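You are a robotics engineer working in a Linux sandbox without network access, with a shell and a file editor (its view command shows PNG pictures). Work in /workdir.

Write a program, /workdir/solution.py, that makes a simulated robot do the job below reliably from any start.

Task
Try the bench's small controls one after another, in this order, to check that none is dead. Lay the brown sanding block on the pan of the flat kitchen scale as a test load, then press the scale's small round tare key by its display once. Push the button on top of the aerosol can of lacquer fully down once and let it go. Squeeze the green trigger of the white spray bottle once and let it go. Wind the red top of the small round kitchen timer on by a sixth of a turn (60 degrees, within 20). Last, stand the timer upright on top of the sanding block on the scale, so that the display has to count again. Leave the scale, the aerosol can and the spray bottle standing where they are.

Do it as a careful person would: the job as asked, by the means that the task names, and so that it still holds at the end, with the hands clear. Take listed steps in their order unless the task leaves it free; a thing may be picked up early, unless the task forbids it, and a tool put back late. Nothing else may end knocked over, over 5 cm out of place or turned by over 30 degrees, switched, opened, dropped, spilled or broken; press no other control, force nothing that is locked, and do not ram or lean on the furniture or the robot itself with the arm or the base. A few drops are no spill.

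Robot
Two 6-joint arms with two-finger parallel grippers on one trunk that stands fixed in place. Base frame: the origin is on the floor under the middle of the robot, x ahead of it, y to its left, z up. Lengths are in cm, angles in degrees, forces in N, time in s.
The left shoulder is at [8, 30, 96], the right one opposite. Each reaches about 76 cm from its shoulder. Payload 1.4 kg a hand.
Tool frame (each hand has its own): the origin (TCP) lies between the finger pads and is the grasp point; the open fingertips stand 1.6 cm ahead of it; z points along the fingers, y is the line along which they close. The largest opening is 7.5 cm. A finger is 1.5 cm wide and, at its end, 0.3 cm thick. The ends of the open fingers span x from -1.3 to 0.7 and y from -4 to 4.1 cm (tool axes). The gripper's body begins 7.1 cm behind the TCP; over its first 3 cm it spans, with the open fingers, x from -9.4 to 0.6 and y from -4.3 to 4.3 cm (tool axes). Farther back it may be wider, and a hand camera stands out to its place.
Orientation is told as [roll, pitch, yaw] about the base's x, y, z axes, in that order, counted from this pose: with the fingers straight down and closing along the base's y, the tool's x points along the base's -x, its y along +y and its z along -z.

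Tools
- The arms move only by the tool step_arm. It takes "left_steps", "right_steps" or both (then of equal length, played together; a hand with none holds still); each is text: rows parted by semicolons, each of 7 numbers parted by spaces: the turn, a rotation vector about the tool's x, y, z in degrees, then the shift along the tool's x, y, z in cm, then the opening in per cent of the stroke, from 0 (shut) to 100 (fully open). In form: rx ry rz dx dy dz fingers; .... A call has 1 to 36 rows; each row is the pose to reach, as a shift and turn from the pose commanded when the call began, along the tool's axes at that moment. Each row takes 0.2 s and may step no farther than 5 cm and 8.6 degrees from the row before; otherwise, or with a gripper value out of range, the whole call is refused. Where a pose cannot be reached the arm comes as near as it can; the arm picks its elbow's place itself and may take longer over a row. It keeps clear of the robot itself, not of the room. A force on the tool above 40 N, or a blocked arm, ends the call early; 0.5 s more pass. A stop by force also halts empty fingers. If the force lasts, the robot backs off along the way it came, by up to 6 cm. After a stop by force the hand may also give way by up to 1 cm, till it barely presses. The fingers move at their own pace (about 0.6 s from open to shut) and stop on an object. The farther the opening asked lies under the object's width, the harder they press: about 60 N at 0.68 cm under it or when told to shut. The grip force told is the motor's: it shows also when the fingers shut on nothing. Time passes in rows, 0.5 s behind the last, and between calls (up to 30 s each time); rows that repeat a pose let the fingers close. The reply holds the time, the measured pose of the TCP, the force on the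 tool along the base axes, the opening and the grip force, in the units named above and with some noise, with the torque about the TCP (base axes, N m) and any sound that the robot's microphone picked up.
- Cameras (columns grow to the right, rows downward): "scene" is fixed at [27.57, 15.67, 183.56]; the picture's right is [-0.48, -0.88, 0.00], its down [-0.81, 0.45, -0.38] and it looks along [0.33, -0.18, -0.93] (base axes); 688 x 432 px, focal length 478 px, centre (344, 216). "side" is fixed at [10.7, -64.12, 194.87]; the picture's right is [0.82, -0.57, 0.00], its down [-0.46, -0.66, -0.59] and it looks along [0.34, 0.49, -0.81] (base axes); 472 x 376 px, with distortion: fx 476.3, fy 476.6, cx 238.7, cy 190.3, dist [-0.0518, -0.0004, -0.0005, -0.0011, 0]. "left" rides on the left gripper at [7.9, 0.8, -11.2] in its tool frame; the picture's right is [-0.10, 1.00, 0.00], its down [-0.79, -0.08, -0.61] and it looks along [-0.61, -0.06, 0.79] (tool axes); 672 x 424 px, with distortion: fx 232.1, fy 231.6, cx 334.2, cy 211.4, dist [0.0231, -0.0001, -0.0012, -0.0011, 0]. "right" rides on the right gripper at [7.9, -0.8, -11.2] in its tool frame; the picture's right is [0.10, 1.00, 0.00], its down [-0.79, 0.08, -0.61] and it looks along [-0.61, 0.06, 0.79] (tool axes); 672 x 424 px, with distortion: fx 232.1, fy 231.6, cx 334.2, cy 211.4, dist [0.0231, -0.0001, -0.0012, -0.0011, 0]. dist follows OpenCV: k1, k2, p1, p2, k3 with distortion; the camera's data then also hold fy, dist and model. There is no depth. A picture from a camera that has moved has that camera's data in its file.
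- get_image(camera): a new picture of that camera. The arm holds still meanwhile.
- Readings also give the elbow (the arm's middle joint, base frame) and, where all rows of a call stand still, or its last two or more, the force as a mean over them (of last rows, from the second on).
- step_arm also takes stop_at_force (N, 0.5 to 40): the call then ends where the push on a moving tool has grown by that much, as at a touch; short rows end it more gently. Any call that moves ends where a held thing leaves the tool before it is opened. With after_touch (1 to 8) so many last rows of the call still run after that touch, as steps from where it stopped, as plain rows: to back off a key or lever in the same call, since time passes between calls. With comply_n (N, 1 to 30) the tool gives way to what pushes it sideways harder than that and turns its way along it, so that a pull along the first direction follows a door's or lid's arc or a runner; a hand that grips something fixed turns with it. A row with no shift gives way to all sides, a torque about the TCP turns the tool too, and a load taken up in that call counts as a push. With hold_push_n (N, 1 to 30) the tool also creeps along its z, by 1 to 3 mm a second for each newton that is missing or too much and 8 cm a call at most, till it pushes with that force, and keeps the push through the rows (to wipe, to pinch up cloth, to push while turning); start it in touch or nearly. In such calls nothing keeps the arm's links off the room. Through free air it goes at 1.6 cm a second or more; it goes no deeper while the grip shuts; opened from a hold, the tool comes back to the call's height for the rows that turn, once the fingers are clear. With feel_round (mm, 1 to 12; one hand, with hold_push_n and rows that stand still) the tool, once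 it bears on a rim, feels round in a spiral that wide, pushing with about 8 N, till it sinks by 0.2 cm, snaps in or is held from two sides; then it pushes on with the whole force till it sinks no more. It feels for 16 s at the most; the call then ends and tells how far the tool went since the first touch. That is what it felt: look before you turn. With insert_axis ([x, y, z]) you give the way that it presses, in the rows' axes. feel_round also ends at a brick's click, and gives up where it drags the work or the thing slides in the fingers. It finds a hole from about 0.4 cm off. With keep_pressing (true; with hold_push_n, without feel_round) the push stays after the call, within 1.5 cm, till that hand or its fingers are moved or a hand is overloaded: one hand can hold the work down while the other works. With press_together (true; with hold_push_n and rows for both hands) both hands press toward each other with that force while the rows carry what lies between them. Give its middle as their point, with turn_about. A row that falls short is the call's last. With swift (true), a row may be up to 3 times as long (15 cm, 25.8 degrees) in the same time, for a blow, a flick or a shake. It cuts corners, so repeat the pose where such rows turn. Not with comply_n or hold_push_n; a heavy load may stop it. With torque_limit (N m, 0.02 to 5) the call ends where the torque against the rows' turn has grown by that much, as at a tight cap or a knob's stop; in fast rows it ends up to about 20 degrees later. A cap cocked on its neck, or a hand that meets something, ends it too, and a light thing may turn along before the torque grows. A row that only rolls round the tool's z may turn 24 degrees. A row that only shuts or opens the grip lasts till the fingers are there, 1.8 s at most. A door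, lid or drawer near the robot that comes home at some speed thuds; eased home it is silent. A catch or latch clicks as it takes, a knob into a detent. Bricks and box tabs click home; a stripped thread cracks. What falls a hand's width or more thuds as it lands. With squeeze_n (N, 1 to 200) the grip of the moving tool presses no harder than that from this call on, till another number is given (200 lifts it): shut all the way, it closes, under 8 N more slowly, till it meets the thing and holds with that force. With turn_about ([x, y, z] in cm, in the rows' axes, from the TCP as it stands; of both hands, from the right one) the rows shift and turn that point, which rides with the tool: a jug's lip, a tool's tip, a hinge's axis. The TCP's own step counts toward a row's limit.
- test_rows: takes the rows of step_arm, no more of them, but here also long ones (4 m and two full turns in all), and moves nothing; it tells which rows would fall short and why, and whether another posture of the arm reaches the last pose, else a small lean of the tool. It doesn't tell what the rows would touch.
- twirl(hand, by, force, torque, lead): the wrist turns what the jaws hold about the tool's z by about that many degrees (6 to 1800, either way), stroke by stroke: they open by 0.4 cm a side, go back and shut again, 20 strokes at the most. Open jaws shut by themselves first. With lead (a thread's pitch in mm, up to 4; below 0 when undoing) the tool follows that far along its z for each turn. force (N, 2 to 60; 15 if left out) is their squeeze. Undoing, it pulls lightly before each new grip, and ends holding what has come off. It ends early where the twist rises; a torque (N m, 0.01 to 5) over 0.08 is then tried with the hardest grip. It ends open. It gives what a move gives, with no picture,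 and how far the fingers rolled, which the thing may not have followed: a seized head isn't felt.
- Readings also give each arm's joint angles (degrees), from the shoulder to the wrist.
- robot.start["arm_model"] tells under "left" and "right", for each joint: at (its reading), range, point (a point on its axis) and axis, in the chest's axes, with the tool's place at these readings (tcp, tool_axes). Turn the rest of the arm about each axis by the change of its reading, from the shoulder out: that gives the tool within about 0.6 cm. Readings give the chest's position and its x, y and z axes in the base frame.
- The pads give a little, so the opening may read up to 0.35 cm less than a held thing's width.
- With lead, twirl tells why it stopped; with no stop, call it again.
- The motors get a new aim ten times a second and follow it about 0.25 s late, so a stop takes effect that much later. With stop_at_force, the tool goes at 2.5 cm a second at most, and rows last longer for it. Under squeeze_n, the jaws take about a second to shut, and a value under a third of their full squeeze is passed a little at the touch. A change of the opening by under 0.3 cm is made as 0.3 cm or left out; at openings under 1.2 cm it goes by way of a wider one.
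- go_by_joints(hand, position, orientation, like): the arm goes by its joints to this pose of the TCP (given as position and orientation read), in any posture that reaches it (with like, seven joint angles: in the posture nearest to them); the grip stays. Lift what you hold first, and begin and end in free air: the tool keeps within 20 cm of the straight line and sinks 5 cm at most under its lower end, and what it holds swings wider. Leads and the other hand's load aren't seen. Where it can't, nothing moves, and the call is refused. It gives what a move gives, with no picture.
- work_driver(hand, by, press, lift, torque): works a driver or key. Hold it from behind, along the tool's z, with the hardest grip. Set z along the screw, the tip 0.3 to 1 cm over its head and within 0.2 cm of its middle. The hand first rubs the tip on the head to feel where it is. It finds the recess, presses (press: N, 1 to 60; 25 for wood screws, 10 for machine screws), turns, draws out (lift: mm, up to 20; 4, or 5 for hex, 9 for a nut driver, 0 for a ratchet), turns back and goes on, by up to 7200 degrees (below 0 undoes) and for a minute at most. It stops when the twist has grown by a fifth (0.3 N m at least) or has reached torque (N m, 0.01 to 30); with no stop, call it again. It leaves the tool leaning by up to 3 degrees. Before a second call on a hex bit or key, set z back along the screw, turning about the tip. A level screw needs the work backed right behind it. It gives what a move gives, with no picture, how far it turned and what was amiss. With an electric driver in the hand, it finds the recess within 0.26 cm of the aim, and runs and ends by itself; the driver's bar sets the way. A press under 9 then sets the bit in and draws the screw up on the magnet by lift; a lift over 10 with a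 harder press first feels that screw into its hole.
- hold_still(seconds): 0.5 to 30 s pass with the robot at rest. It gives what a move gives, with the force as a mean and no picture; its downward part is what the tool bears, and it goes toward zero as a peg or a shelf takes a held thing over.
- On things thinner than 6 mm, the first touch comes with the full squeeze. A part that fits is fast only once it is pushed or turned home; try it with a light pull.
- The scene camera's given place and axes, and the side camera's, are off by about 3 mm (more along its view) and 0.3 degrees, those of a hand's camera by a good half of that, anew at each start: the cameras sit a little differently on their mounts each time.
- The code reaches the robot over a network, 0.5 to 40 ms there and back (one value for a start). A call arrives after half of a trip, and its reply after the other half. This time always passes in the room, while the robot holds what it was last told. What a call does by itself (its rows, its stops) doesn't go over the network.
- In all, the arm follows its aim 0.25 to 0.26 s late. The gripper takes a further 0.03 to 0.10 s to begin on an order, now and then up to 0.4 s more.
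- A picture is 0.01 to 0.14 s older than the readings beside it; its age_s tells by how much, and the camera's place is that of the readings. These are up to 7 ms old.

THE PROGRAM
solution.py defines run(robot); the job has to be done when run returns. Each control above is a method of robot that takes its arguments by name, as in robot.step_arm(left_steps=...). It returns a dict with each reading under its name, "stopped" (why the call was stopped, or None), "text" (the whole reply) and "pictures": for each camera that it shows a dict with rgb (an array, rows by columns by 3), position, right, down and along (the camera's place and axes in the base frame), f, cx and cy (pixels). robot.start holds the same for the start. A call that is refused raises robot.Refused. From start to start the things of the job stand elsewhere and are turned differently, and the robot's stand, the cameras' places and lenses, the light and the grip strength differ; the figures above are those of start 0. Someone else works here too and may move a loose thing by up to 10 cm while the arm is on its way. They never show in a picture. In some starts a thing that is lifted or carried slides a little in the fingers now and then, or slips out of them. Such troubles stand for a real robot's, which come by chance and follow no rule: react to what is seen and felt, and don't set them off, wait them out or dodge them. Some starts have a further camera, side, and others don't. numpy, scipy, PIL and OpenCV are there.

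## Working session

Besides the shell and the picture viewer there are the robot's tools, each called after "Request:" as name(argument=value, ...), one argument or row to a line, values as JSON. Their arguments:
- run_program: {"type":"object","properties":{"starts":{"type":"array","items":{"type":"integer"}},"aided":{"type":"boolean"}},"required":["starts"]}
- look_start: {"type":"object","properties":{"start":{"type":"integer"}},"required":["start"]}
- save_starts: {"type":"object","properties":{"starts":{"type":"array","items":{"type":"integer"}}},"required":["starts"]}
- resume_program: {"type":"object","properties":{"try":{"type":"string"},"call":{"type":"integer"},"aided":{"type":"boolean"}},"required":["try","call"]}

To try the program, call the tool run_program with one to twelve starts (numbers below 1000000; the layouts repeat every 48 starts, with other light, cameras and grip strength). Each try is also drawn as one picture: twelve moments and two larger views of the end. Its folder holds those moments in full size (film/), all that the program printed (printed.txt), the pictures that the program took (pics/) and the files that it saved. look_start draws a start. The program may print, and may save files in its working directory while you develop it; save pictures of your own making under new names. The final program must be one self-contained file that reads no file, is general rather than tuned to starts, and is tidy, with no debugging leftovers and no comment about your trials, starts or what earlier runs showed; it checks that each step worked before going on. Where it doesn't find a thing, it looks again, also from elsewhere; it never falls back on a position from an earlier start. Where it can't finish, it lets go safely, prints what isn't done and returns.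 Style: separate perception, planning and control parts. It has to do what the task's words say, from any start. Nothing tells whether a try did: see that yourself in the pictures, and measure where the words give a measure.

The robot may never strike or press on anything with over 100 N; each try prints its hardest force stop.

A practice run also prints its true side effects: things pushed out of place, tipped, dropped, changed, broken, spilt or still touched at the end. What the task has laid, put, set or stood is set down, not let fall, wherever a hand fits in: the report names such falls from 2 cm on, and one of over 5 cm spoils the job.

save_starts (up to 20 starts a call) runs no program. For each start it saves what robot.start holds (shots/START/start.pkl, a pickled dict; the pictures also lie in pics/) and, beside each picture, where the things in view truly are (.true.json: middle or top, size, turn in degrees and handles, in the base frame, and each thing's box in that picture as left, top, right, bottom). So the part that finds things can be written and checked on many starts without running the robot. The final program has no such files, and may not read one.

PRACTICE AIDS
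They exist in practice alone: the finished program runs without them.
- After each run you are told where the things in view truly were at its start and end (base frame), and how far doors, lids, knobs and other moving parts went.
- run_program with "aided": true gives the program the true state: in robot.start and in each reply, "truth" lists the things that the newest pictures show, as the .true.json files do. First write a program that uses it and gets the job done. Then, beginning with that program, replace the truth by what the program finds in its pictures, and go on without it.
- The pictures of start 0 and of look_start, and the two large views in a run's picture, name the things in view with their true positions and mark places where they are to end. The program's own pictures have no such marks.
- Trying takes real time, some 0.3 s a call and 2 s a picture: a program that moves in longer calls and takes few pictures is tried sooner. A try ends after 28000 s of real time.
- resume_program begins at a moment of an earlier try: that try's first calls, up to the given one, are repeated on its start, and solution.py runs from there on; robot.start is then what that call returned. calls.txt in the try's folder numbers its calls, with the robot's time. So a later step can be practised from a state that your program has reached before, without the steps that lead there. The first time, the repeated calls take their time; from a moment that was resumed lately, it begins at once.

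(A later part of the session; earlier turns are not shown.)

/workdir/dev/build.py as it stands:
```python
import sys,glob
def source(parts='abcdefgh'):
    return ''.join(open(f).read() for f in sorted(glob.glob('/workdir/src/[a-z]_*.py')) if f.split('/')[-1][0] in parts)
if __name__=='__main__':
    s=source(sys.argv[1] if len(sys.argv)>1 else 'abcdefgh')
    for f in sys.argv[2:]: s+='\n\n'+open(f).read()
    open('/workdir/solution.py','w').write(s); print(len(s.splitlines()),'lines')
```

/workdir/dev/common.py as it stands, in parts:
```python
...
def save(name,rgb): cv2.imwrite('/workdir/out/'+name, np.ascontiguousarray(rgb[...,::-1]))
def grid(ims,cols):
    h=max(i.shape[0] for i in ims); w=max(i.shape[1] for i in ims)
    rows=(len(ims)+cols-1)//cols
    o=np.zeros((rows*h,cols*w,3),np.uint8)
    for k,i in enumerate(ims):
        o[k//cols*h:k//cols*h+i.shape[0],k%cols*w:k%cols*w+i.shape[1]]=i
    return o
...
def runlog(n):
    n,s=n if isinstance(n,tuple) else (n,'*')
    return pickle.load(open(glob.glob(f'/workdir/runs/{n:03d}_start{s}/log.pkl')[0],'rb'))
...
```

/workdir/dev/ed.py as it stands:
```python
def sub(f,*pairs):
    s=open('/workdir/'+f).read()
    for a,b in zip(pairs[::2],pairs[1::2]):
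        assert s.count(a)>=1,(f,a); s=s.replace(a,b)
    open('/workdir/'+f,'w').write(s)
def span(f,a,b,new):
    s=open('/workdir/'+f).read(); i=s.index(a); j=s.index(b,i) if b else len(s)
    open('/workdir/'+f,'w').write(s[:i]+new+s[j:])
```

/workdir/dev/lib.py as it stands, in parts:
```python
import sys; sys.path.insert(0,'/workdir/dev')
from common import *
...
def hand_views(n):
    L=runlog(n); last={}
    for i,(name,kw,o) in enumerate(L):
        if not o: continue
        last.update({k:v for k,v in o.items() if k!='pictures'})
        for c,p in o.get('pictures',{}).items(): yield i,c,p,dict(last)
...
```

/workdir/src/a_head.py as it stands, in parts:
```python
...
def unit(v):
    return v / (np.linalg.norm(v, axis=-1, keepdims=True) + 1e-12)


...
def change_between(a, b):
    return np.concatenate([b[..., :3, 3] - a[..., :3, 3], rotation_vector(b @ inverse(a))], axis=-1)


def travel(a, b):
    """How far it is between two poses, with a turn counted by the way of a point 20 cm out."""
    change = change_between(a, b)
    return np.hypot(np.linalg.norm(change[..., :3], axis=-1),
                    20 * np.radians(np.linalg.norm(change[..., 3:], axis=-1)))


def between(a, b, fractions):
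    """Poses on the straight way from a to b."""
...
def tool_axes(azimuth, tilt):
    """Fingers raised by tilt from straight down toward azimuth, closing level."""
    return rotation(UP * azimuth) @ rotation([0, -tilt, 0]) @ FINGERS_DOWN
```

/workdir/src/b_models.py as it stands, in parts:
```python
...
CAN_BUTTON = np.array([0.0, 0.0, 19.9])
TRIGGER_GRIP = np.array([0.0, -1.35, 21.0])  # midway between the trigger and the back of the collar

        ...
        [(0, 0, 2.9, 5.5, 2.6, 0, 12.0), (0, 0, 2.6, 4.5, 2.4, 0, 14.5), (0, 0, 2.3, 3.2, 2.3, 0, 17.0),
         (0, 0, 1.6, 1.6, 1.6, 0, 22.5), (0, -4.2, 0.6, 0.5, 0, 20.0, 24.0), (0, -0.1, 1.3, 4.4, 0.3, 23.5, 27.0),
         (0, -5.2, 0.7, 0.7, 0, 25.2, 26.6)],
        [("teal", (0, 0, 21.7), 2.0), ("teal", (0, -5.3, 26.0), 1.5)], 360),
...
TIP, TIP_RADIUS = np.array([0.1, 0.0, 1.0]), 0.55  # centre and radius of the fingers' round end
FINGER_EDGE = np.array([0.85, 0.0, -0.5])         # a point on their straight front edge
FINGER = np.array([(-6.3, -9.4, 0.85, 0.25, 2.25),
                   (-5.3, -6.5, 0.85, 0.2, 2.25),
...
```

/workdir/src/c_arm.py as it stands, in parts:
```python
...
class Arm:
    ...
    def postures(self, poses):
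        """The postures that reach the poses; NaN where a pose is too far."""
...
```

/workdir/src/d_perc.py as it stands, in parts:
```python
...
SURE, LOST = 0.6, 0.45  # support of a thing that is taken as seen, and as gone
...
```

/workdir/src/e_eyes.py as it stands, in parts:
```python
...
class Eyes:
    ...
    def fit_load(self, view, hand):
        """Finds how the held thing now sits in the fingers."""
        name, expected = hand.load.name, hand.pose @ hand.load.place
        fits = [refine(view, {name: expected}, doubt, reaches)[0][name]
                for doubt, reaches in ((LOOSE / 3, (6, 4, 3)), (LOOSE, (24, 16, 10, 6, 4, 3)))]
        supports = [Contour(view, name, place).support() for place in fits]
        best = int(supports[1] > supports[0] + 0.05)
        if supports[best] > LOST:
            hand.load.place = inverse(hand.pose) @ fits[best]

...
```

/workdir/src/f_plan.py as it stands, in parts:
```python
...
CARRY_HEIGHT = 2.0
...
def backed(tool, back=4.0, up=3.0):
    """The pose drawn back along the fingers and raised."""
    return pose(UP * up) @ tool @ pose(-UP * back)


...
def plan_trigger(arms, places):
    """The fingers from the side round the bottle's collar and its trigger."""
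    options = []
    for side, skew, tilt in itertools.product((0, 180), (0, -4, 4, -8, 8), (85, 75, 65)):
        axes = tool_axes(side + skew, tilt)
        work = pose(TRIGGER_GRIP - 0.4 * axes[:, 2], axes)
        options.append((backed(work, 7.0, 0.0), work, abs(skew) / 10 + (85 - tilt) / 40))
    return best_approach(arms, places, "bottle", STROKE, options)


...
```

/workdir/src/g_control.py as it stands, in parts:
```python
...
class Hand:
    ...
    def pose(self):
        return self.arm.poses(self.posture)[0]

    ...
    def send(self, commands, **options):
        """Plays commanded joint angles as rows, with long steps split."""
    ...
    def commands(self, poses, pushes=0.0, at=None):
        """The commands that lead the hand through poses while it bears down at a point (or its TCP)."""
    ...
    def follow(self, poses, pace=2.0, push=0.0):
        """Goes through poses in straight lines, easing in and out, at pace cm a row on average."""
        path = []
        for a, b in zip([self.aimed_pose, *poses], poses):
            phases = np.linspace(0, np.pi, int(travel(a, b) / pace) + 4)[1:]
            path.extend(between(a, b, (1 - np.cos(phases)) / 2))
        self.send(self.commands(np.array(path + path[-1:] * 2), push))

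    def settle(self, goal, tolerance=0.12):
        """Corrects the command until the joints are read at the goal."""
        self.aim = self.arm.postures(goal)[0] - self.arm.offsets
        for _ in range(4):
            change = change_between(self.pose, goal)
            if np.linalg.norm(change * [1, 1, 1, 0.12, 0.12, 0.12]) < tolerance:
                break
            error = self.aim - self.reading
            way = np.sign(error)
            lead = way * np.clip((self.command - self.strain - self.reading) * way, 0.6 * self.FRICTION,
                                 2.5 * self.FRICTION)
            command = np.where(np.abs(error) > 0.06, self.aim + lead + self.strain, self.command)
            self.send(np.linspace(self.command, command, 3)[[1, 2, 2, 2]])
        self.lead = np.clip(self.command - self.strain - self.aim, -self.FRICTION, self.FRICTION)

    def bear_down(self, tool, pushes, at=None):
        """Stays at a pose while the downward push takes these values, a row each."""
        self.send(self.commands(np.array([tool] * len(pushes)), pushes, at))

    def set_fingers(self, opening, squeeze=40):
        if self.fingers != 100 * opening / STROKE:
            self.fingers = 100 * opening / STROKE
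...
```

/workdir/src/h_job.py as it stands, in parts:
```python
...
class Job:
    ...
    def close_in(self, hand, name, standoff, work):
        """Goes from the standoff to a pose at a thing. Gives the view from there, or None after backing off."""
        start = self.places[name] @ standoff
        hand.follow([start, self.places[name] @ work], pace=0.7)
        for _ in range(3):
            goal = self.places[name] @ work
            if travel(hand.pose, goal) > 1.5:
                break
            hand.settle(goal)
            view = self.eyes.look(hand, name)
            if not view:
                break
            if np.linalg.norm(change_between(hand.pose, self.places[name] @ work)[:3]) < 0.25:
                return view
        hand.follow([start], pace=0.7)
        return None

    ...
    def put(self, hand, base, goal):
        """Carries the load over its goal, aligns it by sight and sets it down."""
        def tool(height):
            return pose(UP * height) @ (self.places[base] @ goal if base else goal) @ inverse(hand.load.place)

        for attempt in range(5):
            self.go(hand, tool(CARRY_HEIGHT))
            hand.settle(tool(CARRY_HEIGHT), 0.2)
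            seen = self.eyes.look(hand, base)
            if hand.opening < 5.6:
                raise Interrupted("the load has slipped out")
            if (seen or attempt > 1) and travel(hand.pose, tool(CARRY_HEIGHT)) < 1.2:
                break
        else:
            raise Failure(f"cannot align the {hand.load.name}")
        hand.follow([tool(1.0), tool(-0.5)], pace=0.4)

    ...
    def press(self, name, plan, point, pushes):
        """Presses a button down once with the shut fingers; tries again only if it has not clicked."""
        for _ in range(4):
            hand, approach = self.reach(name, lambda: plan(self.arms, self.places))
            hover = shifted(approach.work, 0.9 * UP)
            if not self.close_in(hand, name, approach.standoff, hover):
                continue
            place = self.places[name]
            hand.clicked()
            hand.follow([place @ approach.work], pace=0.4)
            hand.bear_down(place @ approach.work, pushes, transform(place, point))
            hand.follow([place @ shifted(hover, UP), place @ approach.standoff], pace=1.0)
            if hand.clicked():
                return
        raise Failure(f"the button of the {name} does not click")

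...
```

View /workdir/out/z.png

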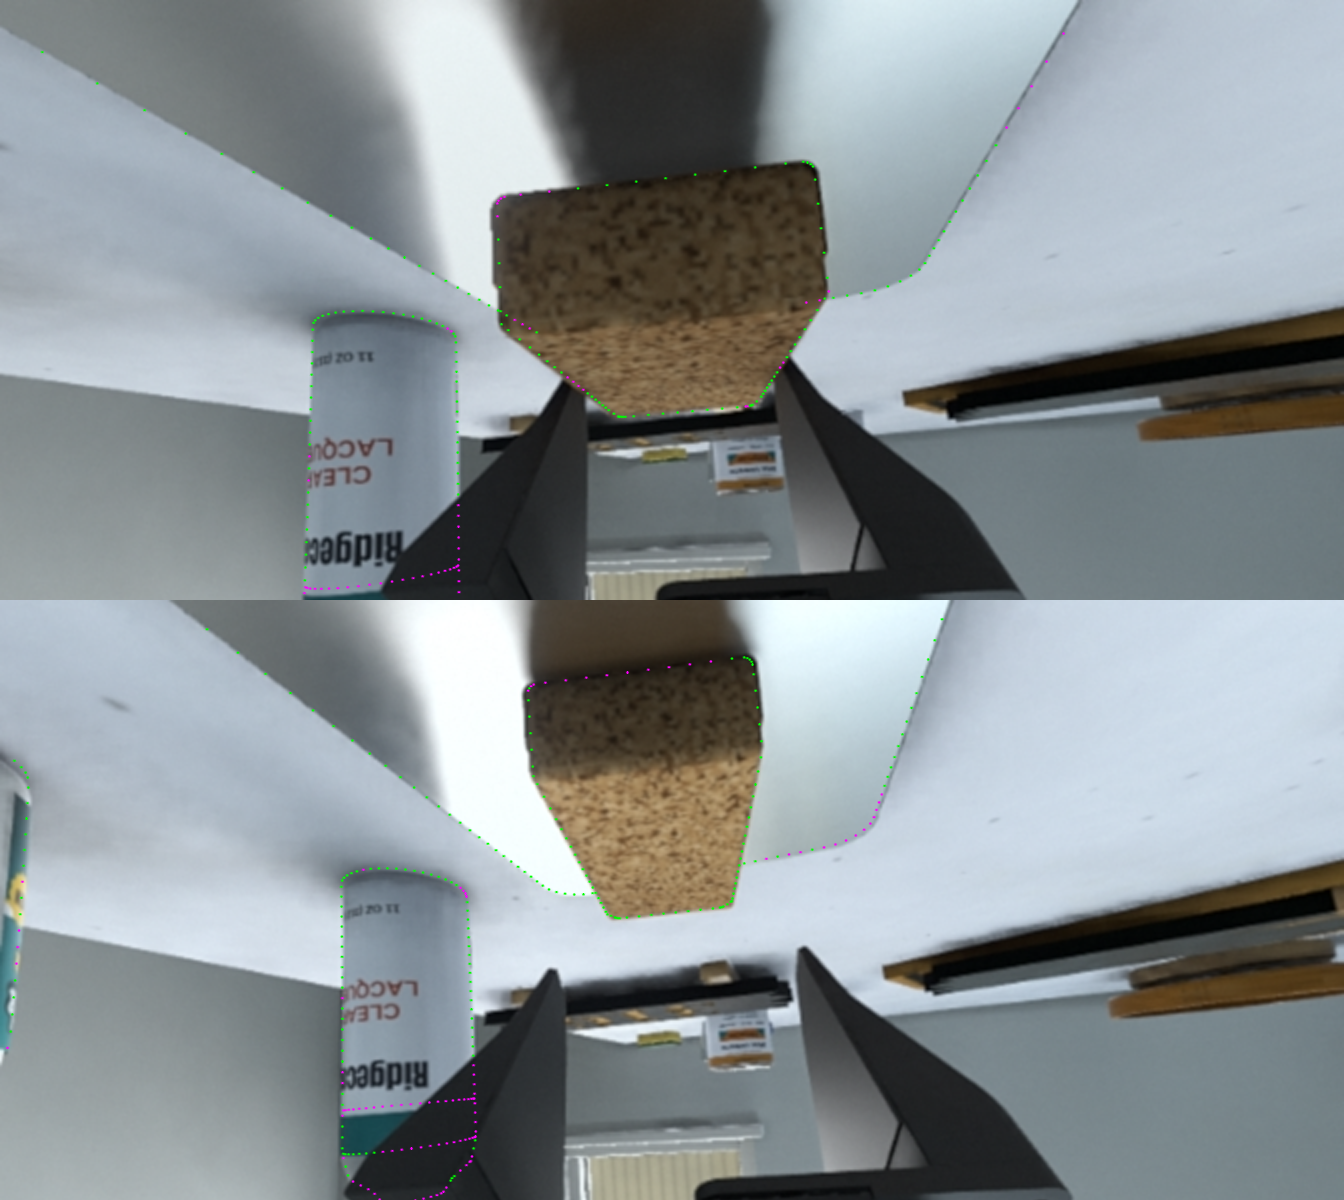

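```bash
cd /workdir; cat > /tmp/p1.py <<'E'
import sys; sys.path.insert(0,'/workdir/dev')
from ed import *
sub('src/b_models.py','TRIGGER_GRIP = np.array([0.0, -1.35, 21.0])  # midway between the trigger and the back of the collar',
 'TRIGGER_GRIP = np.array([0.0, -1.55, 22.3])  # midway between trigger and collar, just under the head\nHEAD_HALF_WIDTH = 1.2',
 "FINGER_EDGE = np.array([0.85, 0.0, -0.5])         # a point on their straight front edge",
 "FINGER_EDGE = np.array([0.85, 0.0, -0.5])         # a point on their straight front edge\nFINGER_BACK = np.array([-2.2, 0.0, -0.8])         # and one on their sloping back",
 "(0, -0.1, 1.3, 4.4, 0.3, 23.5, 27.0),\n         (0, -5.2, 0.7, 0.7, 0, 25.2, 26.6)],","(0, -0.1, 1.3, 4.4, 0.3, 23.5, 27.0),\n         (0, 3.4, 1.2, 0.9, 0, 22.7, 24.0), (0, -5.2, 0.7, 0.7, 0, 25.2, 26.6)],")
sub('src/f_plan.py',"""(0, -4, 4, -8, 8), (85, 75, 65)):
        axes = tool_axes(side + skew, tilt)
        work = pose(TRIGGER_GRIP - 0.4 * axes[:, 2], axes)
        options.append((backed(work, 7.0, 0.0), work, abs(skew) / 10 + (85 - tilt) / 40))""","""(0, -4, 4, -8, 8), (88, 82, 76)):
        axes = tool_axes(side + skew, tilt)
        work = pose(TRIGGER_GRIP - HEAD_HALF_WIDTH * unit(axes[:, 2] * [1, 1, 0]) - axes @ FINGER_BACK, axes)
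        options.append((backed(work, 7.0, -1.0), work, abs(skew) / 10 + (88 - tilt) / 20))""")
sub('src/e_eyes.py',"""        if supports[best] > LOST:
""","""        if supports[best] > LOST and travel(expected, fits[best]) > 1.0:
""")
sub('src/g_control.py',"""    def settle(self, goal, tolerance=0.12):
        \"\"\"Corrects the command until the joints are read at the goal.\"\"\"
        self.aim = self.arm.postures(goal)[0] - self.arm.offsets
        for _ in range(4):
            change = change_between(self.pose, goal)
            if np.linalg.norm(change * [1, 1, 1, 0.12, 0.12, 0.12]) < tolerance:
                break
""","""    def miss(self, goal):
        \"\"\"How far the hand is off a pose; its height and its turn matter less.\"\"\"
        return np.linalg.norm(change_between(self.pose, goal) * [1, 1, 0.5, 0.1, 0.1, 0.1])

    def settle(self, goal):
        \"\"\"Corrects the command until the joints are read at the goal.\"\"\"
        self.aim = self.arm.postures(goal)[0] - self.arm.offsets
        for _ in range(4):
            if self.miss(goal) < 0.2:
                break
""","""    def bear_down(self, tool, pushes, at=None):
        \"\"\"Stays at a pose while the downward push takes these values, a row each.\"\"\"
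        self.send(self.commands(np.array([tool] * len(pushes)), pushes, at))
""","""    def bear_down(self, tool, pushes, at=None):
        \"\"\"Comes slowly to a pose and stays there while the downward push takes these values, a row each.\"\"\"
        count = int(travel(self.aimed_pose, tool) / 0.25)
        phases = np.r_[np.arange(1, count + 1) / (count + 1), np.ones(len(pushes))]
        self.send(self.commands(between(self.aimed_pose, tool, phases), np.r_[np.zeros(count), pushes], at))
""")
sub('src/h_job.py',"np.linalg.norm(change_between(hand.pose, self.places[name] @ work)[:3]) < 0.25","hand.miss(self.places[name] @ work) < 0.3",
"hand.settle(tool(CARRY_HEIGHT), 0.2)","hand.settle(tool(CARRY_HEIGHT))",
"            hand.follow([place @ approach.work], pace=0.4)\n","")
E
python3 /tmp/p1.py; python3 dev/build.py abcdefgh dev/wrap.py; cat dev/t4.py
```

```text
1557 lines
from lib import *
import time
from multiprocessing import Pool
def desc(a,place):
    W=place@a.work; z=W[:3,2]; return '%s r%.1f az%d t%d'%(a.hand[0],a.rating,bearing(-W[:3,0]+z),np.degrees(np.arccos(-z[2])).round())
def one(s):
    st=load(s); arms={h:Arm(st,h) for h in HANDS}; P=true_places(truth(s)); t=time.time(); out=[str(s)]
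    goals=alike('timer',P['scale']@pose(PAN))
    a,g=plan_leg(arms,P,'block',goals); out.append('B(%d,%d,%d) '%(*P['block'][:2,3],yaw_of(P['block']))+desc(a,P['block'])+' off%.1f>%d'%(abs(a.work[0,3]),yaw_of(g)))
    if a.rating<2:
        r,sp=plan_stopover(arms,P,'block',goals); out.append('stop %.1f'%r+('' if sp is None else '(%d,%d,%d)'%(*sp[0][:2,3],yaw_of(sp[0]))))
    P['block']=g
    for f,n in((plan_key,'scale'),(plan_button,'can'),(plan_trigger,'bottle')):
        try: out.append(n[0]+' '+desc(f(arms,P),P[n]))
        except Failure as e: out.append(str(e))
    a,turn=plan_winding(arms,P); out.append('W '+desc(a,P['timer'])+' %d'%turn)
    a,g=plan_leg(arms,P,'timer',alike('timer',P['block']@pose(UP*3))); out.append('T '+desc(a,P['timer'])+' z%.1f'%a.work[2,3])
    return ' | '.join(out)+' %.0fs'%(time.time()-t)
if __name__=='__main__':
    st=load(0)
    for h in HANDS: A=Arm(st,h); print(A.postures(PARKS[h]),A.slack(A.postures(PARKS[h])))
    for r in Pool(2).imap(one,range(48)): print(r)
```

Request:
run_program(
  starts=[0],
  aided=true,
)

```text
start 0: the program ran to its end; ended at 421 s after 202 calls; force stops 0; side effects: none; picture: runs/021_start0/film.png
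truly, at the start (base frame, cm): sanding block middle [57.6, 15.8, 81.5], turned 18.0 degrees; kitchen scale pan top [61.8, 0.0, 81.8], turned -90.0 degrees; kitchen scale tare button middle [51.4, -5.5, 81.9], slid to -0.0 (shut 0.0, open 0.2); lacquer spray button middle [70.0, -18.0, 99.2], slid to -0.0 (shut 0.0, open 0.3); spray bottle trigger middle [55.0, -29.9, 102.5], turned to -0.0 degrees (shut 0.0, open 20.0); dial middle [65.3, 30.0, 84.8], turned to 0.0 degrees (shut 0.0, open 355.0); kitchen timer middle [65.3, 30.0, 81.7], turned -104.0 degrees; rubber stamp middle [53.0, 25.0, 83.9], turned -90.0 degrees; spray bottle middle [55.0, -26.3, 93.5], turned 90.0 degrees; kitchen scale middle [60.0, 0.0, 80.9], turned -90.0 degrees; middle table drawer middle [66.1, 50.0, 70.1], slid to 0.0 (shut 0.0, open 32.0); lacquer spray can middle [70.0, -18.0, 89.0], turned -90.0 degrees; right table drawer middle [66.1, -0.5, 70.1], slid to 0.0 (shut 0.0, open 32.0)
truly, at the end (base frame, cm): sanding block middle [62.8, -0.4, 83.3], turned -11.0 degrees; kitchen scale pan top [61.8, 0.0, 81.8], turned -90.0 degrees; kitchen scale tare button middle [51.4, -5.5, 81.9], slid to -0.0 (shut 0.0, open 0.2); lacquer spray button middle [70.0, -18.0, 99.2], slid to -0.0 (shut 0.0, open 0.3); spray bottle trigger middle [54.6, -29.8, 102.5], turned to -0.0 degrees (shut 0.0, open 20.0); dial middle [62.9, -0.3, 89.6], turned to 5.3 degrees (shut 0.0, open 355.0); kitchen timer middle [62.9, -0.3, 86.5], turned -74.0 degrees; spray bottle middle [54.9, -26.1, 93.5], turned 85.0 degrees; rubber stamp middle [53.0, 25.0, 83.9], turned -90.0 degrees
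truly, parts that move: kitchen scale tare button slides from 0 (shut) to 2 (open) mm: -0 at the start, -0 to 2 on the way, -0 at the end; lacquer spray button slides from 0 (shut) to 3 (open) mm: -0 at the start, -0 to -0 on the way, -0 at the end; spray bottle trigger turns from 0 (shut) to 20 (open) degrees: -0 at the start, -0 to 20 on the way, -0 at the end; dial turns from 0 (shut) to 355 (open) degrees: 0 at the start, 0 to 29.9 on the way, 5.3 at the end; middle table drawer slides from 0 (shut) to 320 (open) mm: 0 at the start, 0 to 0 on the way, 0 at the end; right table drawer slides from 0 (shut) to 320 (open) mm: 0 at the start, 0 to 0 on the way, 0 at the end
wound 0.0
wound 28.0
wound 68.0
```

```bash
cd /workdir; sed -n '/push_can/,$p' runs/021_start0/out.txt | sed 's/bl\[[^]]*\]|[-0-9,]* //' | cut -c1-150 | grep -v -e ' settle ' -e 'set_fingers (7.5'
```

```text
103.4 #52 push_can ========== DONE
109.6 #53 follow r 3 (47.6,-27.6,99.3 az0 t88) lag [-0.1 -0.1 -0.3 -0.1  0.3  0. ]
111.9 #55 view right ca0.56 bo0.67 d=[-0.1  0.  -0.  -0.  -0.   0.1]
111.9 #55 look ok bo(55.2,-26.1,80.0|-2)  T ti[65.3, 30.0, 81.7]|-104,0 0.0 -0.0 -0.0 -0.0
116.3 #56 follow r 2 (54.6,-27.6,100.1 az-2 t88) lag [-0.1 -0.  -0.3  0.1  0.3 -0.1]
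116.3 #57 view right bo0.63 d=[-0.2 -0.  -0.2 -0.1  0.2 -0.1]
116.3 #57 look ok bo(55.5,-26.2,80.0|0)  T ti[65.3, 30.0, 81.7]|-104,0 0.0 -0.0 -0.0 -0.0
121.7 #62 view right bo0.48 d=[ 0.  0.  0.  0. -0.  0.]
121.7 #62 look ok bo(55.5,-26.2,80.0|0)  T ti[65.3, 30.0, 81.7]|-104,0 0.0 -0.0 -0.0 -0.0
124.8 #63 HEARD click
124.8 #63 set_fingers (0,) 5.26 T ti[65.3, 30.0, 81.7]|-104,0 0.0 -0.0 -0.0 20.0
130.4 #65 follow r 1 (48.0,-27.6,99.3 az0 t88) lag [-0.1  0.  -0.   0.   0.  -0.2]
130.4 #65 squeeze_trigger ========== DONE
134.7 #66 follow r 1 (32.0,-36.0,108.0 az22 t43) lag [ 0.1 -0.1 -0.2  0.1  0.4 -0.3]
139.8 #67 follow l 1 (63.2,29.7,91.7 az5 t34) lag [-0.1  0.1  0.1  0.1  0.  -0. ]
139.8 #68 view left ti0.78 d=[ 0.2 -0.2  0.2 -0.3 -0.5 -0.2]
139.8 #68 look ok ti(65.2,30.1,80.0|0)  T ti[65.3, 30.0, 81.7]|-104,0 0.0 -0.0 -0.0 -0.0
143.9 #69 follow l 2 (65.2,30.1,85.4 az5 t34) lag [-0.   0.   0.2  0.  -0.1 -0. ]
143.9 #70 view left ti0.82 d=[-0.2 -0.1  0.  -0.3  0.4 -0.1]
143.9 #70 look ok ti(65.1,30.2,80.0|0)  T ti[65.3, 30.0, 81.7]|-104,0 0.0 -0.0 -0.0 -0.0
143.9 #70 dial 0.0 ti[65.3, 30.0, 81.7]|-104,0 0.0 -0.0 -0.0 -0.0
146.5 #71 set_fingers (0,) 6.08 T ti[65.3, 29.9, 81.7]|-104,0 0.1 -0.0 -0.0 -0.0
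147.8 #72 bear_down [ 0.16  0.12 -0.16  0.06 -0.12 -0.17] F [2.1, -0.7, 12.1] T ti[65.3, 29.9, 81.7]|-104,0 0.3 -0.0 -0.0 -0.0
151.9 #73 follow l 1 (65.0,30.0,85.4 az-24 t34) lag [ 0.1  0.1 -0.3 -0.   0.   0.4]
153.5 #74 bear_down [ 0.28 -0.05  0.16 -0.26 -0.76 -0.1 ] F [0.7, -0.3, 0.3] T ti[65.3, 29.9, 81.7]|-104,0 29.9 -0.0 -0.0 -0.0
158.7 #76 follow l 1 (63.2,31.0,91.9 az-24 t35) lag [-0.  -0.  -0.3 -0.1  0.4 -0.1]
161.3 #77 follow l 1 (62.8,29.9,91.7 az5 t34) lag [-0.3 -0.1 -0.5 -0.1  0.9 -0.1]
161.3 #78 view left ti0.73 d=[-0.   0.1 -0.1 -0.4  0.1  0.7]
161.3 #78 look ok ti(65.1,29.9,80.0|0)  T ti[65.3, 29.9, 81.7]|-104,0 28.9 -0.0 -0.0 -0.0
165.3 #79 follow l 2 (65.1,29.9,85.4 az5 t34) lag [ 0.1  0.   0.3  0.2 -0.2  0.2]
165.3 #80 view left ti0.81 d=[-0.1 -0.2  0.1  0.1  0.1 -0.1]
165.3 #80 look ok ti(65.0,30.0,80.0|0)  T ti[65.3, 29.9, 81.7]|-104,0 28.5 -0.0 -0.0 -0.0
166.8 #82 view left ti0.83 d=[-0.  -0.  -0.1  0.1  0.1 -0. ]
166.8 #82 look ok ti(65.0,30.0,80.0|0)  T ti[65.3, 29.9, 81.7]|-104,0 28.3 -0.0 -0.0 -0.0
166.8 #82 dial 28.0 ti[65.3, 29.9, 81.7]|-104,0 28.3 -0.0 -0.0 -0.0
169.4 #83 set_fingers (0,) 6.08 T ti[65.2, 29.8, 81.7]|-104,0 28.2 -0.0 -0.0 -0.0
170.8 #84 bear_down [-0.37 -0.06 -0.8  -0.2   0.94 -0.44] F [-0.6, -0.6, 9.9] T ti[65.1, 29.8, 81.7]|-104,0 28.2 -0.0 -0.0 -0.0
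174.9 #85 follow l 1 (65.0,30.0,85.3 az-24 t34) lag [-0.5  0.2 -0.8  0.3  1.5  1.1]
176.5 #86 bear_down [-0.35  0.02 -0.35 -0.02  0.66  0.29] F [9.9, 1.1, 1.3] T ti[65.1, 29.9, 81.7]|-133,0 28.3 -0.0 -0.0 -0.0
181.8 #88 follow l 1 (62.6,31.0,91.3 az-24 t34) lag [-0.1  0.   0.  -0.1  0.3  0. ]
184.3 #89 follow l 1 (62.7,29.8,91.7 az5 t34) lag [-0.1 -0.1 -0.3  0.2  0.4  0.1]
184.3 #90 view left ti0.75 d=[ 0.1  0.1 -0.1  0.1 -0.1  0.2]
184.3 #90 look ok ti(64.9,29.9,80.0|0)  T ti[65.1, 29.9, 81.7]|-133,0 27.3 -0.0 -0.0 -0.0
188.4 #91 follow l 2 (64.9,29.9,85.4 az5 t34) lag [ 0.   0.   0.3  0.1 -0.3 -0.2]
188.4 #92 view left ti0.82 d=[-0.  -0.2  0.1 -0.1  0.  -0.2]
188.4 #92 look ok ti(64.8,30.0,80.0|0)  T ti[65.1, 29.9, 81.7]|-133,0 26.9 -0.0 -0.0 -0.0
193.8 #97 view left ti0.82 d=[-0.  -0.  -0.1 -0.   0.1 -0. ]
193.8 #97 look ok ti(64.8,30.0,80.0|0)  T ti[65.1, 29.9, 81.7]|-133,0 26.3 -0.0 -0.0 -0.0
193.8 #97 dial None ti[65.1, 29.9, 81.7]|-133,0 26.3 -0.0 -0.0 -0.0
196.3 #98 set_fingers (0,) 6.12 T ti[65.1, 29.9, 81.7]|-133,0 26.3 -0.0 -0.0 -0.0
201.0 #99 follow l 3 (64.7,30.0,85.3 az-24 t34) lag [-0.1 -0.1 -0.5 -0.1  0.3  0.1]
206.0 #101 follow l 1 (62.6,31.0,91.1 az-24 t34) lag [-0.   0.1 -0.1 -0.1  0.2 -0.1]
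208.6 #102 follow l 1 (62.5,29.8,91.7 az5 t34) lag [-0.1 -0.1 -0.7  0.2  0.7 -0.1]
208.6 #103 view left ti0.68 d=[-0.   0.2  0.  -0.1 -0.   0.5]
208.6 #103 look ok ti(64.9,29.8,80.0|0)  T ti[65.2, 29.8, 81.7]|-163,0 25.4 -0.0 -0.0 -0.0
212.7 #104 follow l 2 (64.9,29.8,85.4 az5 t34) lag [ 0.4 -0.   0.7 -0.1 -1.  -0.1]
216.7 #108 view left ti0.82 d=[-0.  -0.1 -0.   0.1  0.  -0. ]
216.7 #108 look ok ti(64.9,29.9,80.0|0)  T ti[65.2, 29.8, 81.7]|-163,0 24.6 -0.0 -0.0 -0.0
216.7 #108 dial None ti[65.2, 29.8, 81.7]|-163,0 24.6 -0.0 -0.0 -0.0
219.3 #109 set_fingers (0,) 6.08 T ti[65.2, 29.7, 81.7]|-163,0 24.3 -0.0 -0.0 -0.0
224.4 #110 follow l 3 (64.8,29.7,85.4 az-29 t34) lag [-0.1  0.1 -0.2 -0.   0.2  0.2]
229.7 #112 follow l 1 (62.7,30.9,91.4 az-30 t34) lag [ 0.2 -0.1  0.2  0.  -0.6  0.1]
232.4 #113 follow l 1 (62.6,29.7,91.7 az5 t34) lag [-0.2 -0.1 -0.5  0.2  0.6 -0.1]
232.4 #114 view left sc0.48 ti0.63 d=[ 0.   0.2  0.  -0.  -0.   0.1]
232.4 #114 look ok ti(64.8,29.6,80.0|0)  T ti[65.1, 29.6, 81.7]|163,0 23.6 -0.0 -0.0 -0.0
236.5 #115 follow l 2 (64.8,29.6,85.4 az5 t34) lag [ 0.2  0.   0.6  0.2 -0.9  0. ]
237.8 #117 view left ti0.84 d=[ 0.1 -0.2  0.1  0.  -0.1 -0.1]
237.8 #117 look ok ti(64.8,29.7,80.0|0)  T ti[65.1, 29.6, 81.7]|163,0 23.0 -0.0 -0.0 -0.0
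241.9 #121 view left ti0.84 d=[-0.1  0.1 -0.1  0.1  0.2  0.1]
241.9 #121 look ok ti(64.8,29.7,80.0|0)  T ti[65.1, 29.6, 81.7]|163,0 22.6 -0.0 -0.0 -0.0
241.9 #121 dial None ti[65.1, 29.6, 81.7]|163,0 22.6 -0.0 -0.0 -0.0
244.6 #122 set_fingers (0,) 6.04 T ti[65.1, 29.6, 81.7]|163,0 22.4 -0.0 -0.0 -0.0
249.7 #123 follow l 3 (64.9,29.9,85.3 az-29 t34) lag [-0.1  0.  -0.1 -0.2  0.2 -0.1]
254.9 #125 follow l 1 (62.8,31.0,91.4 az-29 t34) lag [ 0.2  0.   0.1 -0.  -0.5  0.1]
257.7 #126 follow l 1 (62.5,29.5,91.7 az5 t34) lag [-0.4  0.  -0.4 -0.2  0.7 -0.2]
257.7 #127 view left sc0.55 ti0.62 d=[-0.1 -0.  -0.  -0.1  0.1  0. ]
257.7 #127 look ok ti(65.0,29.6,80.0|0)  T ti[65.3, 29.6, 81.7]|126,0 19.8 -0.0 -0.0 -0.0
261.8 #128 follow l 2 (65.0,29.6,85.4 az5 t34) lag [ 0.1 -0.   0.2 -0.  -0.2  0. ]
261.8 #129 view left ti0.80 d=[ 0.  -0.2  0.1  0.1 -0.1 -0.1]
261.8 #129 look ok ti(64.9,29.7,80.0|0)  T ti[65.3, 29.6, 81.7]|126,0 19.4 -0.0 -0.0 -0.0
267.1 #134 view left ti0.83 d=[-0.1  0.1 -0.1  0.1  0.2  0.1]
267.1 #134 look ok ti(64.9,29.6,80.0|0)  T ti[65.3, 29.6, 81.7]|126,0 18.8 -0.0 -0.0 -0.0
267.1 #134 dial None ti[65.3, 29.6, 81.7]|126,0 18.8 -0.0 -0.0 -0.0
269.6 #135 set_fingers (0,) 6.08 T ti[65.3, 29.7, 81.7]|125,0 18.5 -0.0 -0.0 -0.0
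274.7 #136 follow l 3 (65.0,29.9,85.3 az-29 t34) lag [-0.   0.  -0.   0.  -0.2  0. ]
280.2 #138 follow l 1 (62.9,31.0,91.5 az-29 t34) lag [-0.  -0.  -0.2  0.1  0.5  0.1]
282.7 #139 follow l 1 (62.4,29.6,91.4 az0 t39) lag [-0.2 -0.1 -0.3  0.1  0.5 -0.1]
282.7 #140 view left sc0.56 ti0.63 d=[-0.1 -0.  -0.  -0.   0.1 -0. ]
282.7 #140 look ok ti(65.3,29.7,80.0|0)  T ti[65.5, 29.7, 81.7]|88,0 14.6 -0.0 -0.0 -0.0
286.8 #141 follow l 2 (65.3,29.7,85.4 az0 t40) lag [ 0.1 -0.   0.1 -0.  -0.1  0.2]
286.8 #142 view left ti0.81 d=[ 0.1 -0.1  0.2  0.  -0.4 -0.1]
286.8 #142 look ok ti(65.3,29.7,80.0|0)  T ti[65.5, 29.7, 81.7]|88,0 14.2 -0.0 -0.0 -0.0
286.8 #142 dial None ti[65.5, 29.7, 81.7]|88,0 14.2 -0.0 -0.0 -0.0
289.4 #143 set_fingers (0,) 6.08 T ti[65.5, 29.6, 81.7]|87,0 13.9 -0.0 -0.0 -0.0
294.8 #144 follow l 3 (65.3,29.6,85.5 az-39 t40) lag [-0.1 -0.2  0.1 -0.2  0.1 -0.1]
300.0 #146 follow l 1 (63.2,31.2,91.6 az-39 t40) lag [ 0.   0.1 -0.3  0.1  0.6  0.1]
303.0 #147 follow l 1 (62.7,29.7,91.4 az0 t39) lag [-0.1 -0.1 -0.4 -0.   0.4 -0.3]
303.0 #148 view left sc0.56 ti0.66 d=[-0.   0.2 -0.1  0.   0.1  0.1]
303.0 #148 look ok ti(65.3,29.5,80.0|0)  T ti[65.4, 29.5, 81.7]|48,0 14.3 -0.0 -0.0 -0.0
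307.1 #149 follow l 2 (65.3,29.5,85.4 az0 t40) lag [-0.1 -0.1  0.3  0.1 -0.1  0. ]
307.1 #150 view left ti0.84 d=[ 0.1 -0.1  0.  -0.  -0.3 -0.1]
307.1 #150 look ok ti(65.3,29.6,80.0|0)  T ti[65.4, 29.5, 81.7]|48,0 13.9 -0.0 -0.0 -0.0
307.1 #150 dial None ti[65.4, 29.5, 81.7]|48,0 13.9 -0.0 -0.0 -0.0
309.7 #151 set_fingers (0,) 6.08 T ti[65.4, 29.3, 81.7]|48,0 13.6 -0.0 -0.0 -0.0
315.0 #152 follow l 3 (65.3,29.4,85.4 az-39 t40) lag [ 0.  -0.1  0.3 -0.3 -0.4 -0. ]
320.3 #154 follow l 1 (63.3,31.1,91.7 az-39 t40) lag [-0.1 -0.  -0.3 -0.   0.6  0. ]
323.2 #155 follow l 1 (62.7,29.6,91.4 az0 t39) lag [-0.2  0.  -0.4  0.1  0.4  0.1]
323.2 #156 view left sc0.54 ti0.65 d=[-0.   0.1  0.  -0.1  0.  -0.1]
323.2 #156 look ok ti(65.3,29.4,80.0|0)  T ti[65.5, 29.3, 81.7]|10,0 14.4 -0.0 -0.0 -0.0
327.3 #157 follow l 2 (65.3,29.4,85.4 az0 t39) lag [-0.  -0.1  0.1  0.  -0.1  0.1]
327.3 #158 view left ti0.83 d=[ 0.1 -0.1  0.1  0.  -0.2 -0.1]
327.3 #158 look ok ti(65.3,29.5,80.0|0)  T ti[65.5, 29.3, 81.7]|10,0 13.9 -0.0 -0.0 -0.0
327.3 #158 dial None ti[65.5, 29.3, 81.7]|10,0 13.9 -0.0 -0.0 -0.0
329.9 #159 set_fingers (0,) 6.08 T ti[65.5, 29.0, 81.7]|10,0 14.0 -0.0 -0.0 -0.0
335.3 #160 follow l 3 (65.2,29.3,85.4 az-39 t40) lag [ 0.   0.1  0.2  0.1 -0.3  0.1]
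340.5 #162 follow l 1 (63.2,31.0,91.4 az-39 t40) lag [-0.  -0.1 -0.3  0.   0.4  0.1]
343.5 #163 follow l 1 (62.8,29.4,91.4 az0 t39) lag [-0.1 -0.1 -0.4 -0.2  0.4  0.1]
343.5 #164 view left sc0.54 ti0.74 d=[-0.1  0.  -0.2 -0.   0.3 -0.1]
343.5 #164 look ok ti(65.2,29.4,80.0|0)  T ti[65.4, 29.4, 81.7]|-30,0 13.1 -0.0 -0.0 -0.0
347.6 #165 follow l 2 (65.2,29.4,85.4 az0 t39) lag [-0.  -0.1  0.2  0.  -0.2  0.2]
347.6 #166 view left ti0.85 d=[ 0.1 -0.   0.2  0.  -0.3 -0. ]
347.6 #166 look ok ti(65.2,29.4,80.0|0)  T ti[65.4, 29.4, 81.7]|-30,0 12.7 -0.0 -0.0 -0.0
347.6 #166 dial None ti[65.4, 29.4, 81.7]|-30,0 12.7 -0.0 -0.0 -0.0
350.0 #167 set_fingers (0,) 6.08 T ti[65.4, 29.3, 81.7]|-30,0 12.6 -0.0 -0.0 -0.0
355.3 #168 follow l 3 (65.3,29.3,85.6 az-39 t40) lag [ 0.1  0.   0.2 -0.  -0.6  0. ]
360.6 #170 follow l 1 (63.3,30.9,91.8 az-39 t40) lag [ 0.2 -0.  -0.1  0.2 -0.1 -0.1]
363.6 #171 follow l 1 (62.7,29.4,91.4 az0 t39) lag [-0.1 -0.1 -0.4  0.1  0.2  0. ]
363.6 #172 view left sc0.54 ti0.67 d=[-0.1  0.  -0.1 -0.1  0.2  0. ]
363.6 #172 look ok ti(65.3,29.3,80.0|0)  T ti[65.5, 29.3, 81.7]|-72,0 9.2 -0.0 -0.0 -0.0
367.6 #173 follow l 2 (65.3,29.3,85.4 az0 t39) lag [ 0.2 -0.1  0.1  0.2 -0.2  0.3]
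371.6 #177 view left ti0.84 d=[ 0.  -0.1 -0.1  0.  -0.  -0.1]
371.6 #177 look ok ti(65.3,29.4,80.0|0)  T ti[65.5, 29.3, 81.7]|-72,0 8.4 -0.0 -0.0 -0.0
373.1 #179 view left ti0.82 d=[ 0.1 -0.   0.2  0.1 -0.3 -0.1]
373.1 #179 look ok ti(65.3,29.4,80.0|0)  T ti[65.5, 29.3, 81.7]|-72,0 8.3 -0.0 -0.0 -0.0
373.1 #179 dial 8.0 ti[65.5, 29.3, 81.7]|-72,0 8.3 -0.0 -0.0 -0.0
376.3 #180 follow l 1 (62.8,29.3,91.6 az0 t40) lag [-0.1 -0.1 -0.4  0.1  0.4  0. ]
376.3 #180 wind_timer ========== DONE
378.4 #181 follow l 1 (62.3,29.9,88.8 az-9 t50) lag [-0.1 -0.1 -0.4 -0.1  0.6 -0.1]
378.4 #182 view left ti0.78 ca0.54 st0.10 bl0.54 d=[-0.3 -0.2 -0.1  0.   0.5 -0.4]
378.4 #183 view scene sc0.95 ca0.68 bo0.68 st0.84 bl1.00
378.4 #184 view side sc0.77 ti0.59 ca0.54 bo0.64 st0.87 bl0.90
378.4 #184 search stamp st(53.1,24.9,80.0|178)
378.4 #184 look ok ti(65.6,29.2,80.0|0)  T ti[65.5, 29.3, 81.7]|-72,0 7.7 -0.0 -0.0 -0.0
384.6 #185 follow l 2 (65.6,29.2,83.3 az-9 t50) lag [ 0.  -0.   0.   0.4  0.1  0. ]
384.6 #186 view left ti0.75 d=[ 0.1  0.2 -0.   0.1 -0.2  0.1]
384.6 #186 look ok ti(65.5,29.1,80.0|0)  T ti[65.5, 29.3, 81.7]|-72,0 7.1 -0.0 -0.0 -0.0
386.1 #188 view left ti0.77 d=[ 0.   0.  -0.  -0.1 -0.   0.1]
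386.1 #188 look ok ti(65.5,29.1,80.0|0)  T ti[65.5, 29.3, 81.7]|-72,0 7.0 -0.0 -0.0 -0.0
388.8 #189 set_fingers (0,) 6.08 T ti[65.5, 29.3, 81.7]|-72,0 6.9 -0.0 -0.0 -0.0
390.7 #190 follow l 1 (65.5,29.1,85.2 az-9 t50) lag [-0.5 -0.1 -1.1 -0.2  1.9  0.1]
400.1 #192 follow l 3 (63.1,-0.6,89.8 az-11 t50) lag [-0.2  0.  -0.6  0.4  1.1  0.2]
405.3 #197 view left sc0.88 ca0.61 bl0.94 ti0.77 d=[ 0.3  0.3 -0.1  0.7 -0.5  0.3] load ti(62.7,-0.0,86.1|-1 lean1)
405.3 #197 look ok bl(62.4,-0.5,81.8|-10)  T ti[62.9, 0.1, 87.7]|-75,2 6.7 -0.0 -0.0 -0.0
408.9 #198 follow l 2 (62.6,-0.5,87.3 az-10 t50) lag [ 0.4 -0.2  0.6 -0.1 -1.1  0.5]
414.1 #200 follow l 1 (59.8,-0.2,93.1 az-9 t51) lag [-0.2 -0.  -0.6  0.5  0.8  0.1]
414.1 #201 view left sc0.94 ca0.64 bo0.04 bl0.96 ti0.72 d=[-0.   0.1 -0.   0.1  0.3  0.1]
414.1 #201 look ok ti(62.9,-0.6,84.8|0)  T ti[62.9, -0.3, 86.5]|-74,0 6.0 -0.0 -0.0 -0.0
414.1 #201 stand_timer ========== DONE
420.8 #202 follow l 1 (32.0,36.0,108.0 az-22 t43) lag [ 0.2  0.  -0.2 -0.2  0.3  0.2]
420.8 #202 cpu 23.146638523
```

View /workdir/runs/021_start0/film.png

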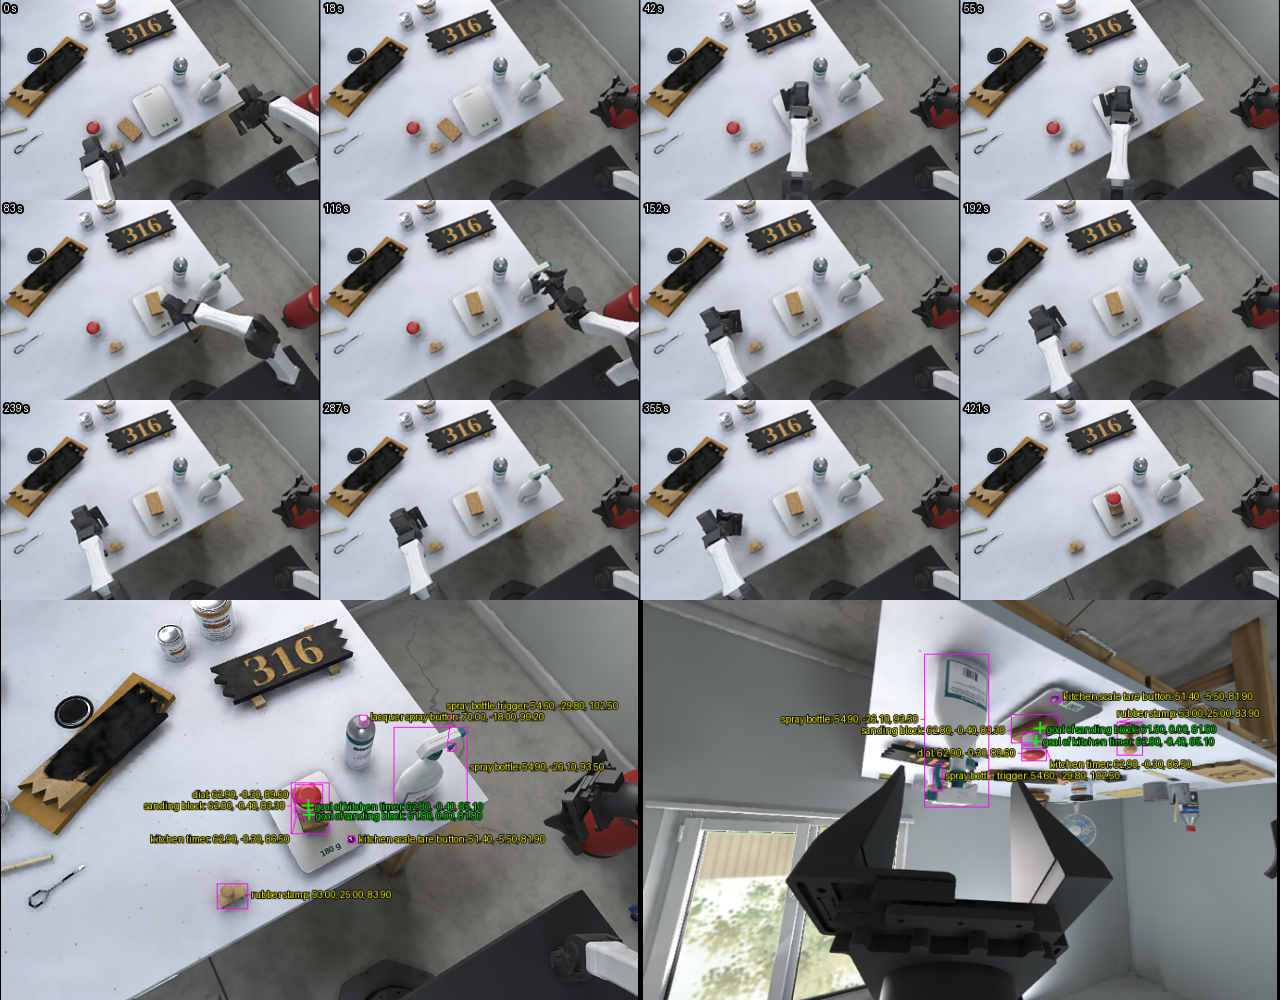

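```bash
cd /workdir/dev; export OMP_NUM_THREADS=1; grep -e '#81 ' -e '#79 ' ../runs/021_start0/out.txt | cut -c1-120; cat > /tmp/v3.py <<'E'
import sys; sys.path.insert(0,'/workdir/dev')
from lib import *
L=runlog((21,'0'))
ims=[]
for i in (70,82,97,90,166,164,179,134):
    p=L[i][2]['pictures']['left']; im=cv2.resize(p['rgb'][50:260,230:440],None,fx=1.6,fy=1.6,interpolation=cv2.INTER_CUBIC)[::-1,::-1].copy(); cv2.putText(im,str(i),(5,15),0,.5,(255,0,255),1); ims.append(im)
save('z.png',grid(ims,4))
E
python3 /tmp/v3.py
```

```text
165.3 #79 follow l 2 (65.1,29.9,85.4 az5 t34) lag [ 0.1  0.   0.3  0.2 -0.2  0.2]
165.3 #79 settle [ 0.08  0.03  0.25  0.24 -0.22  0.22]
166.8 #81 settle [ 0.01 -0.03 -0.29 -0.12 -0.06 -0.38]
```

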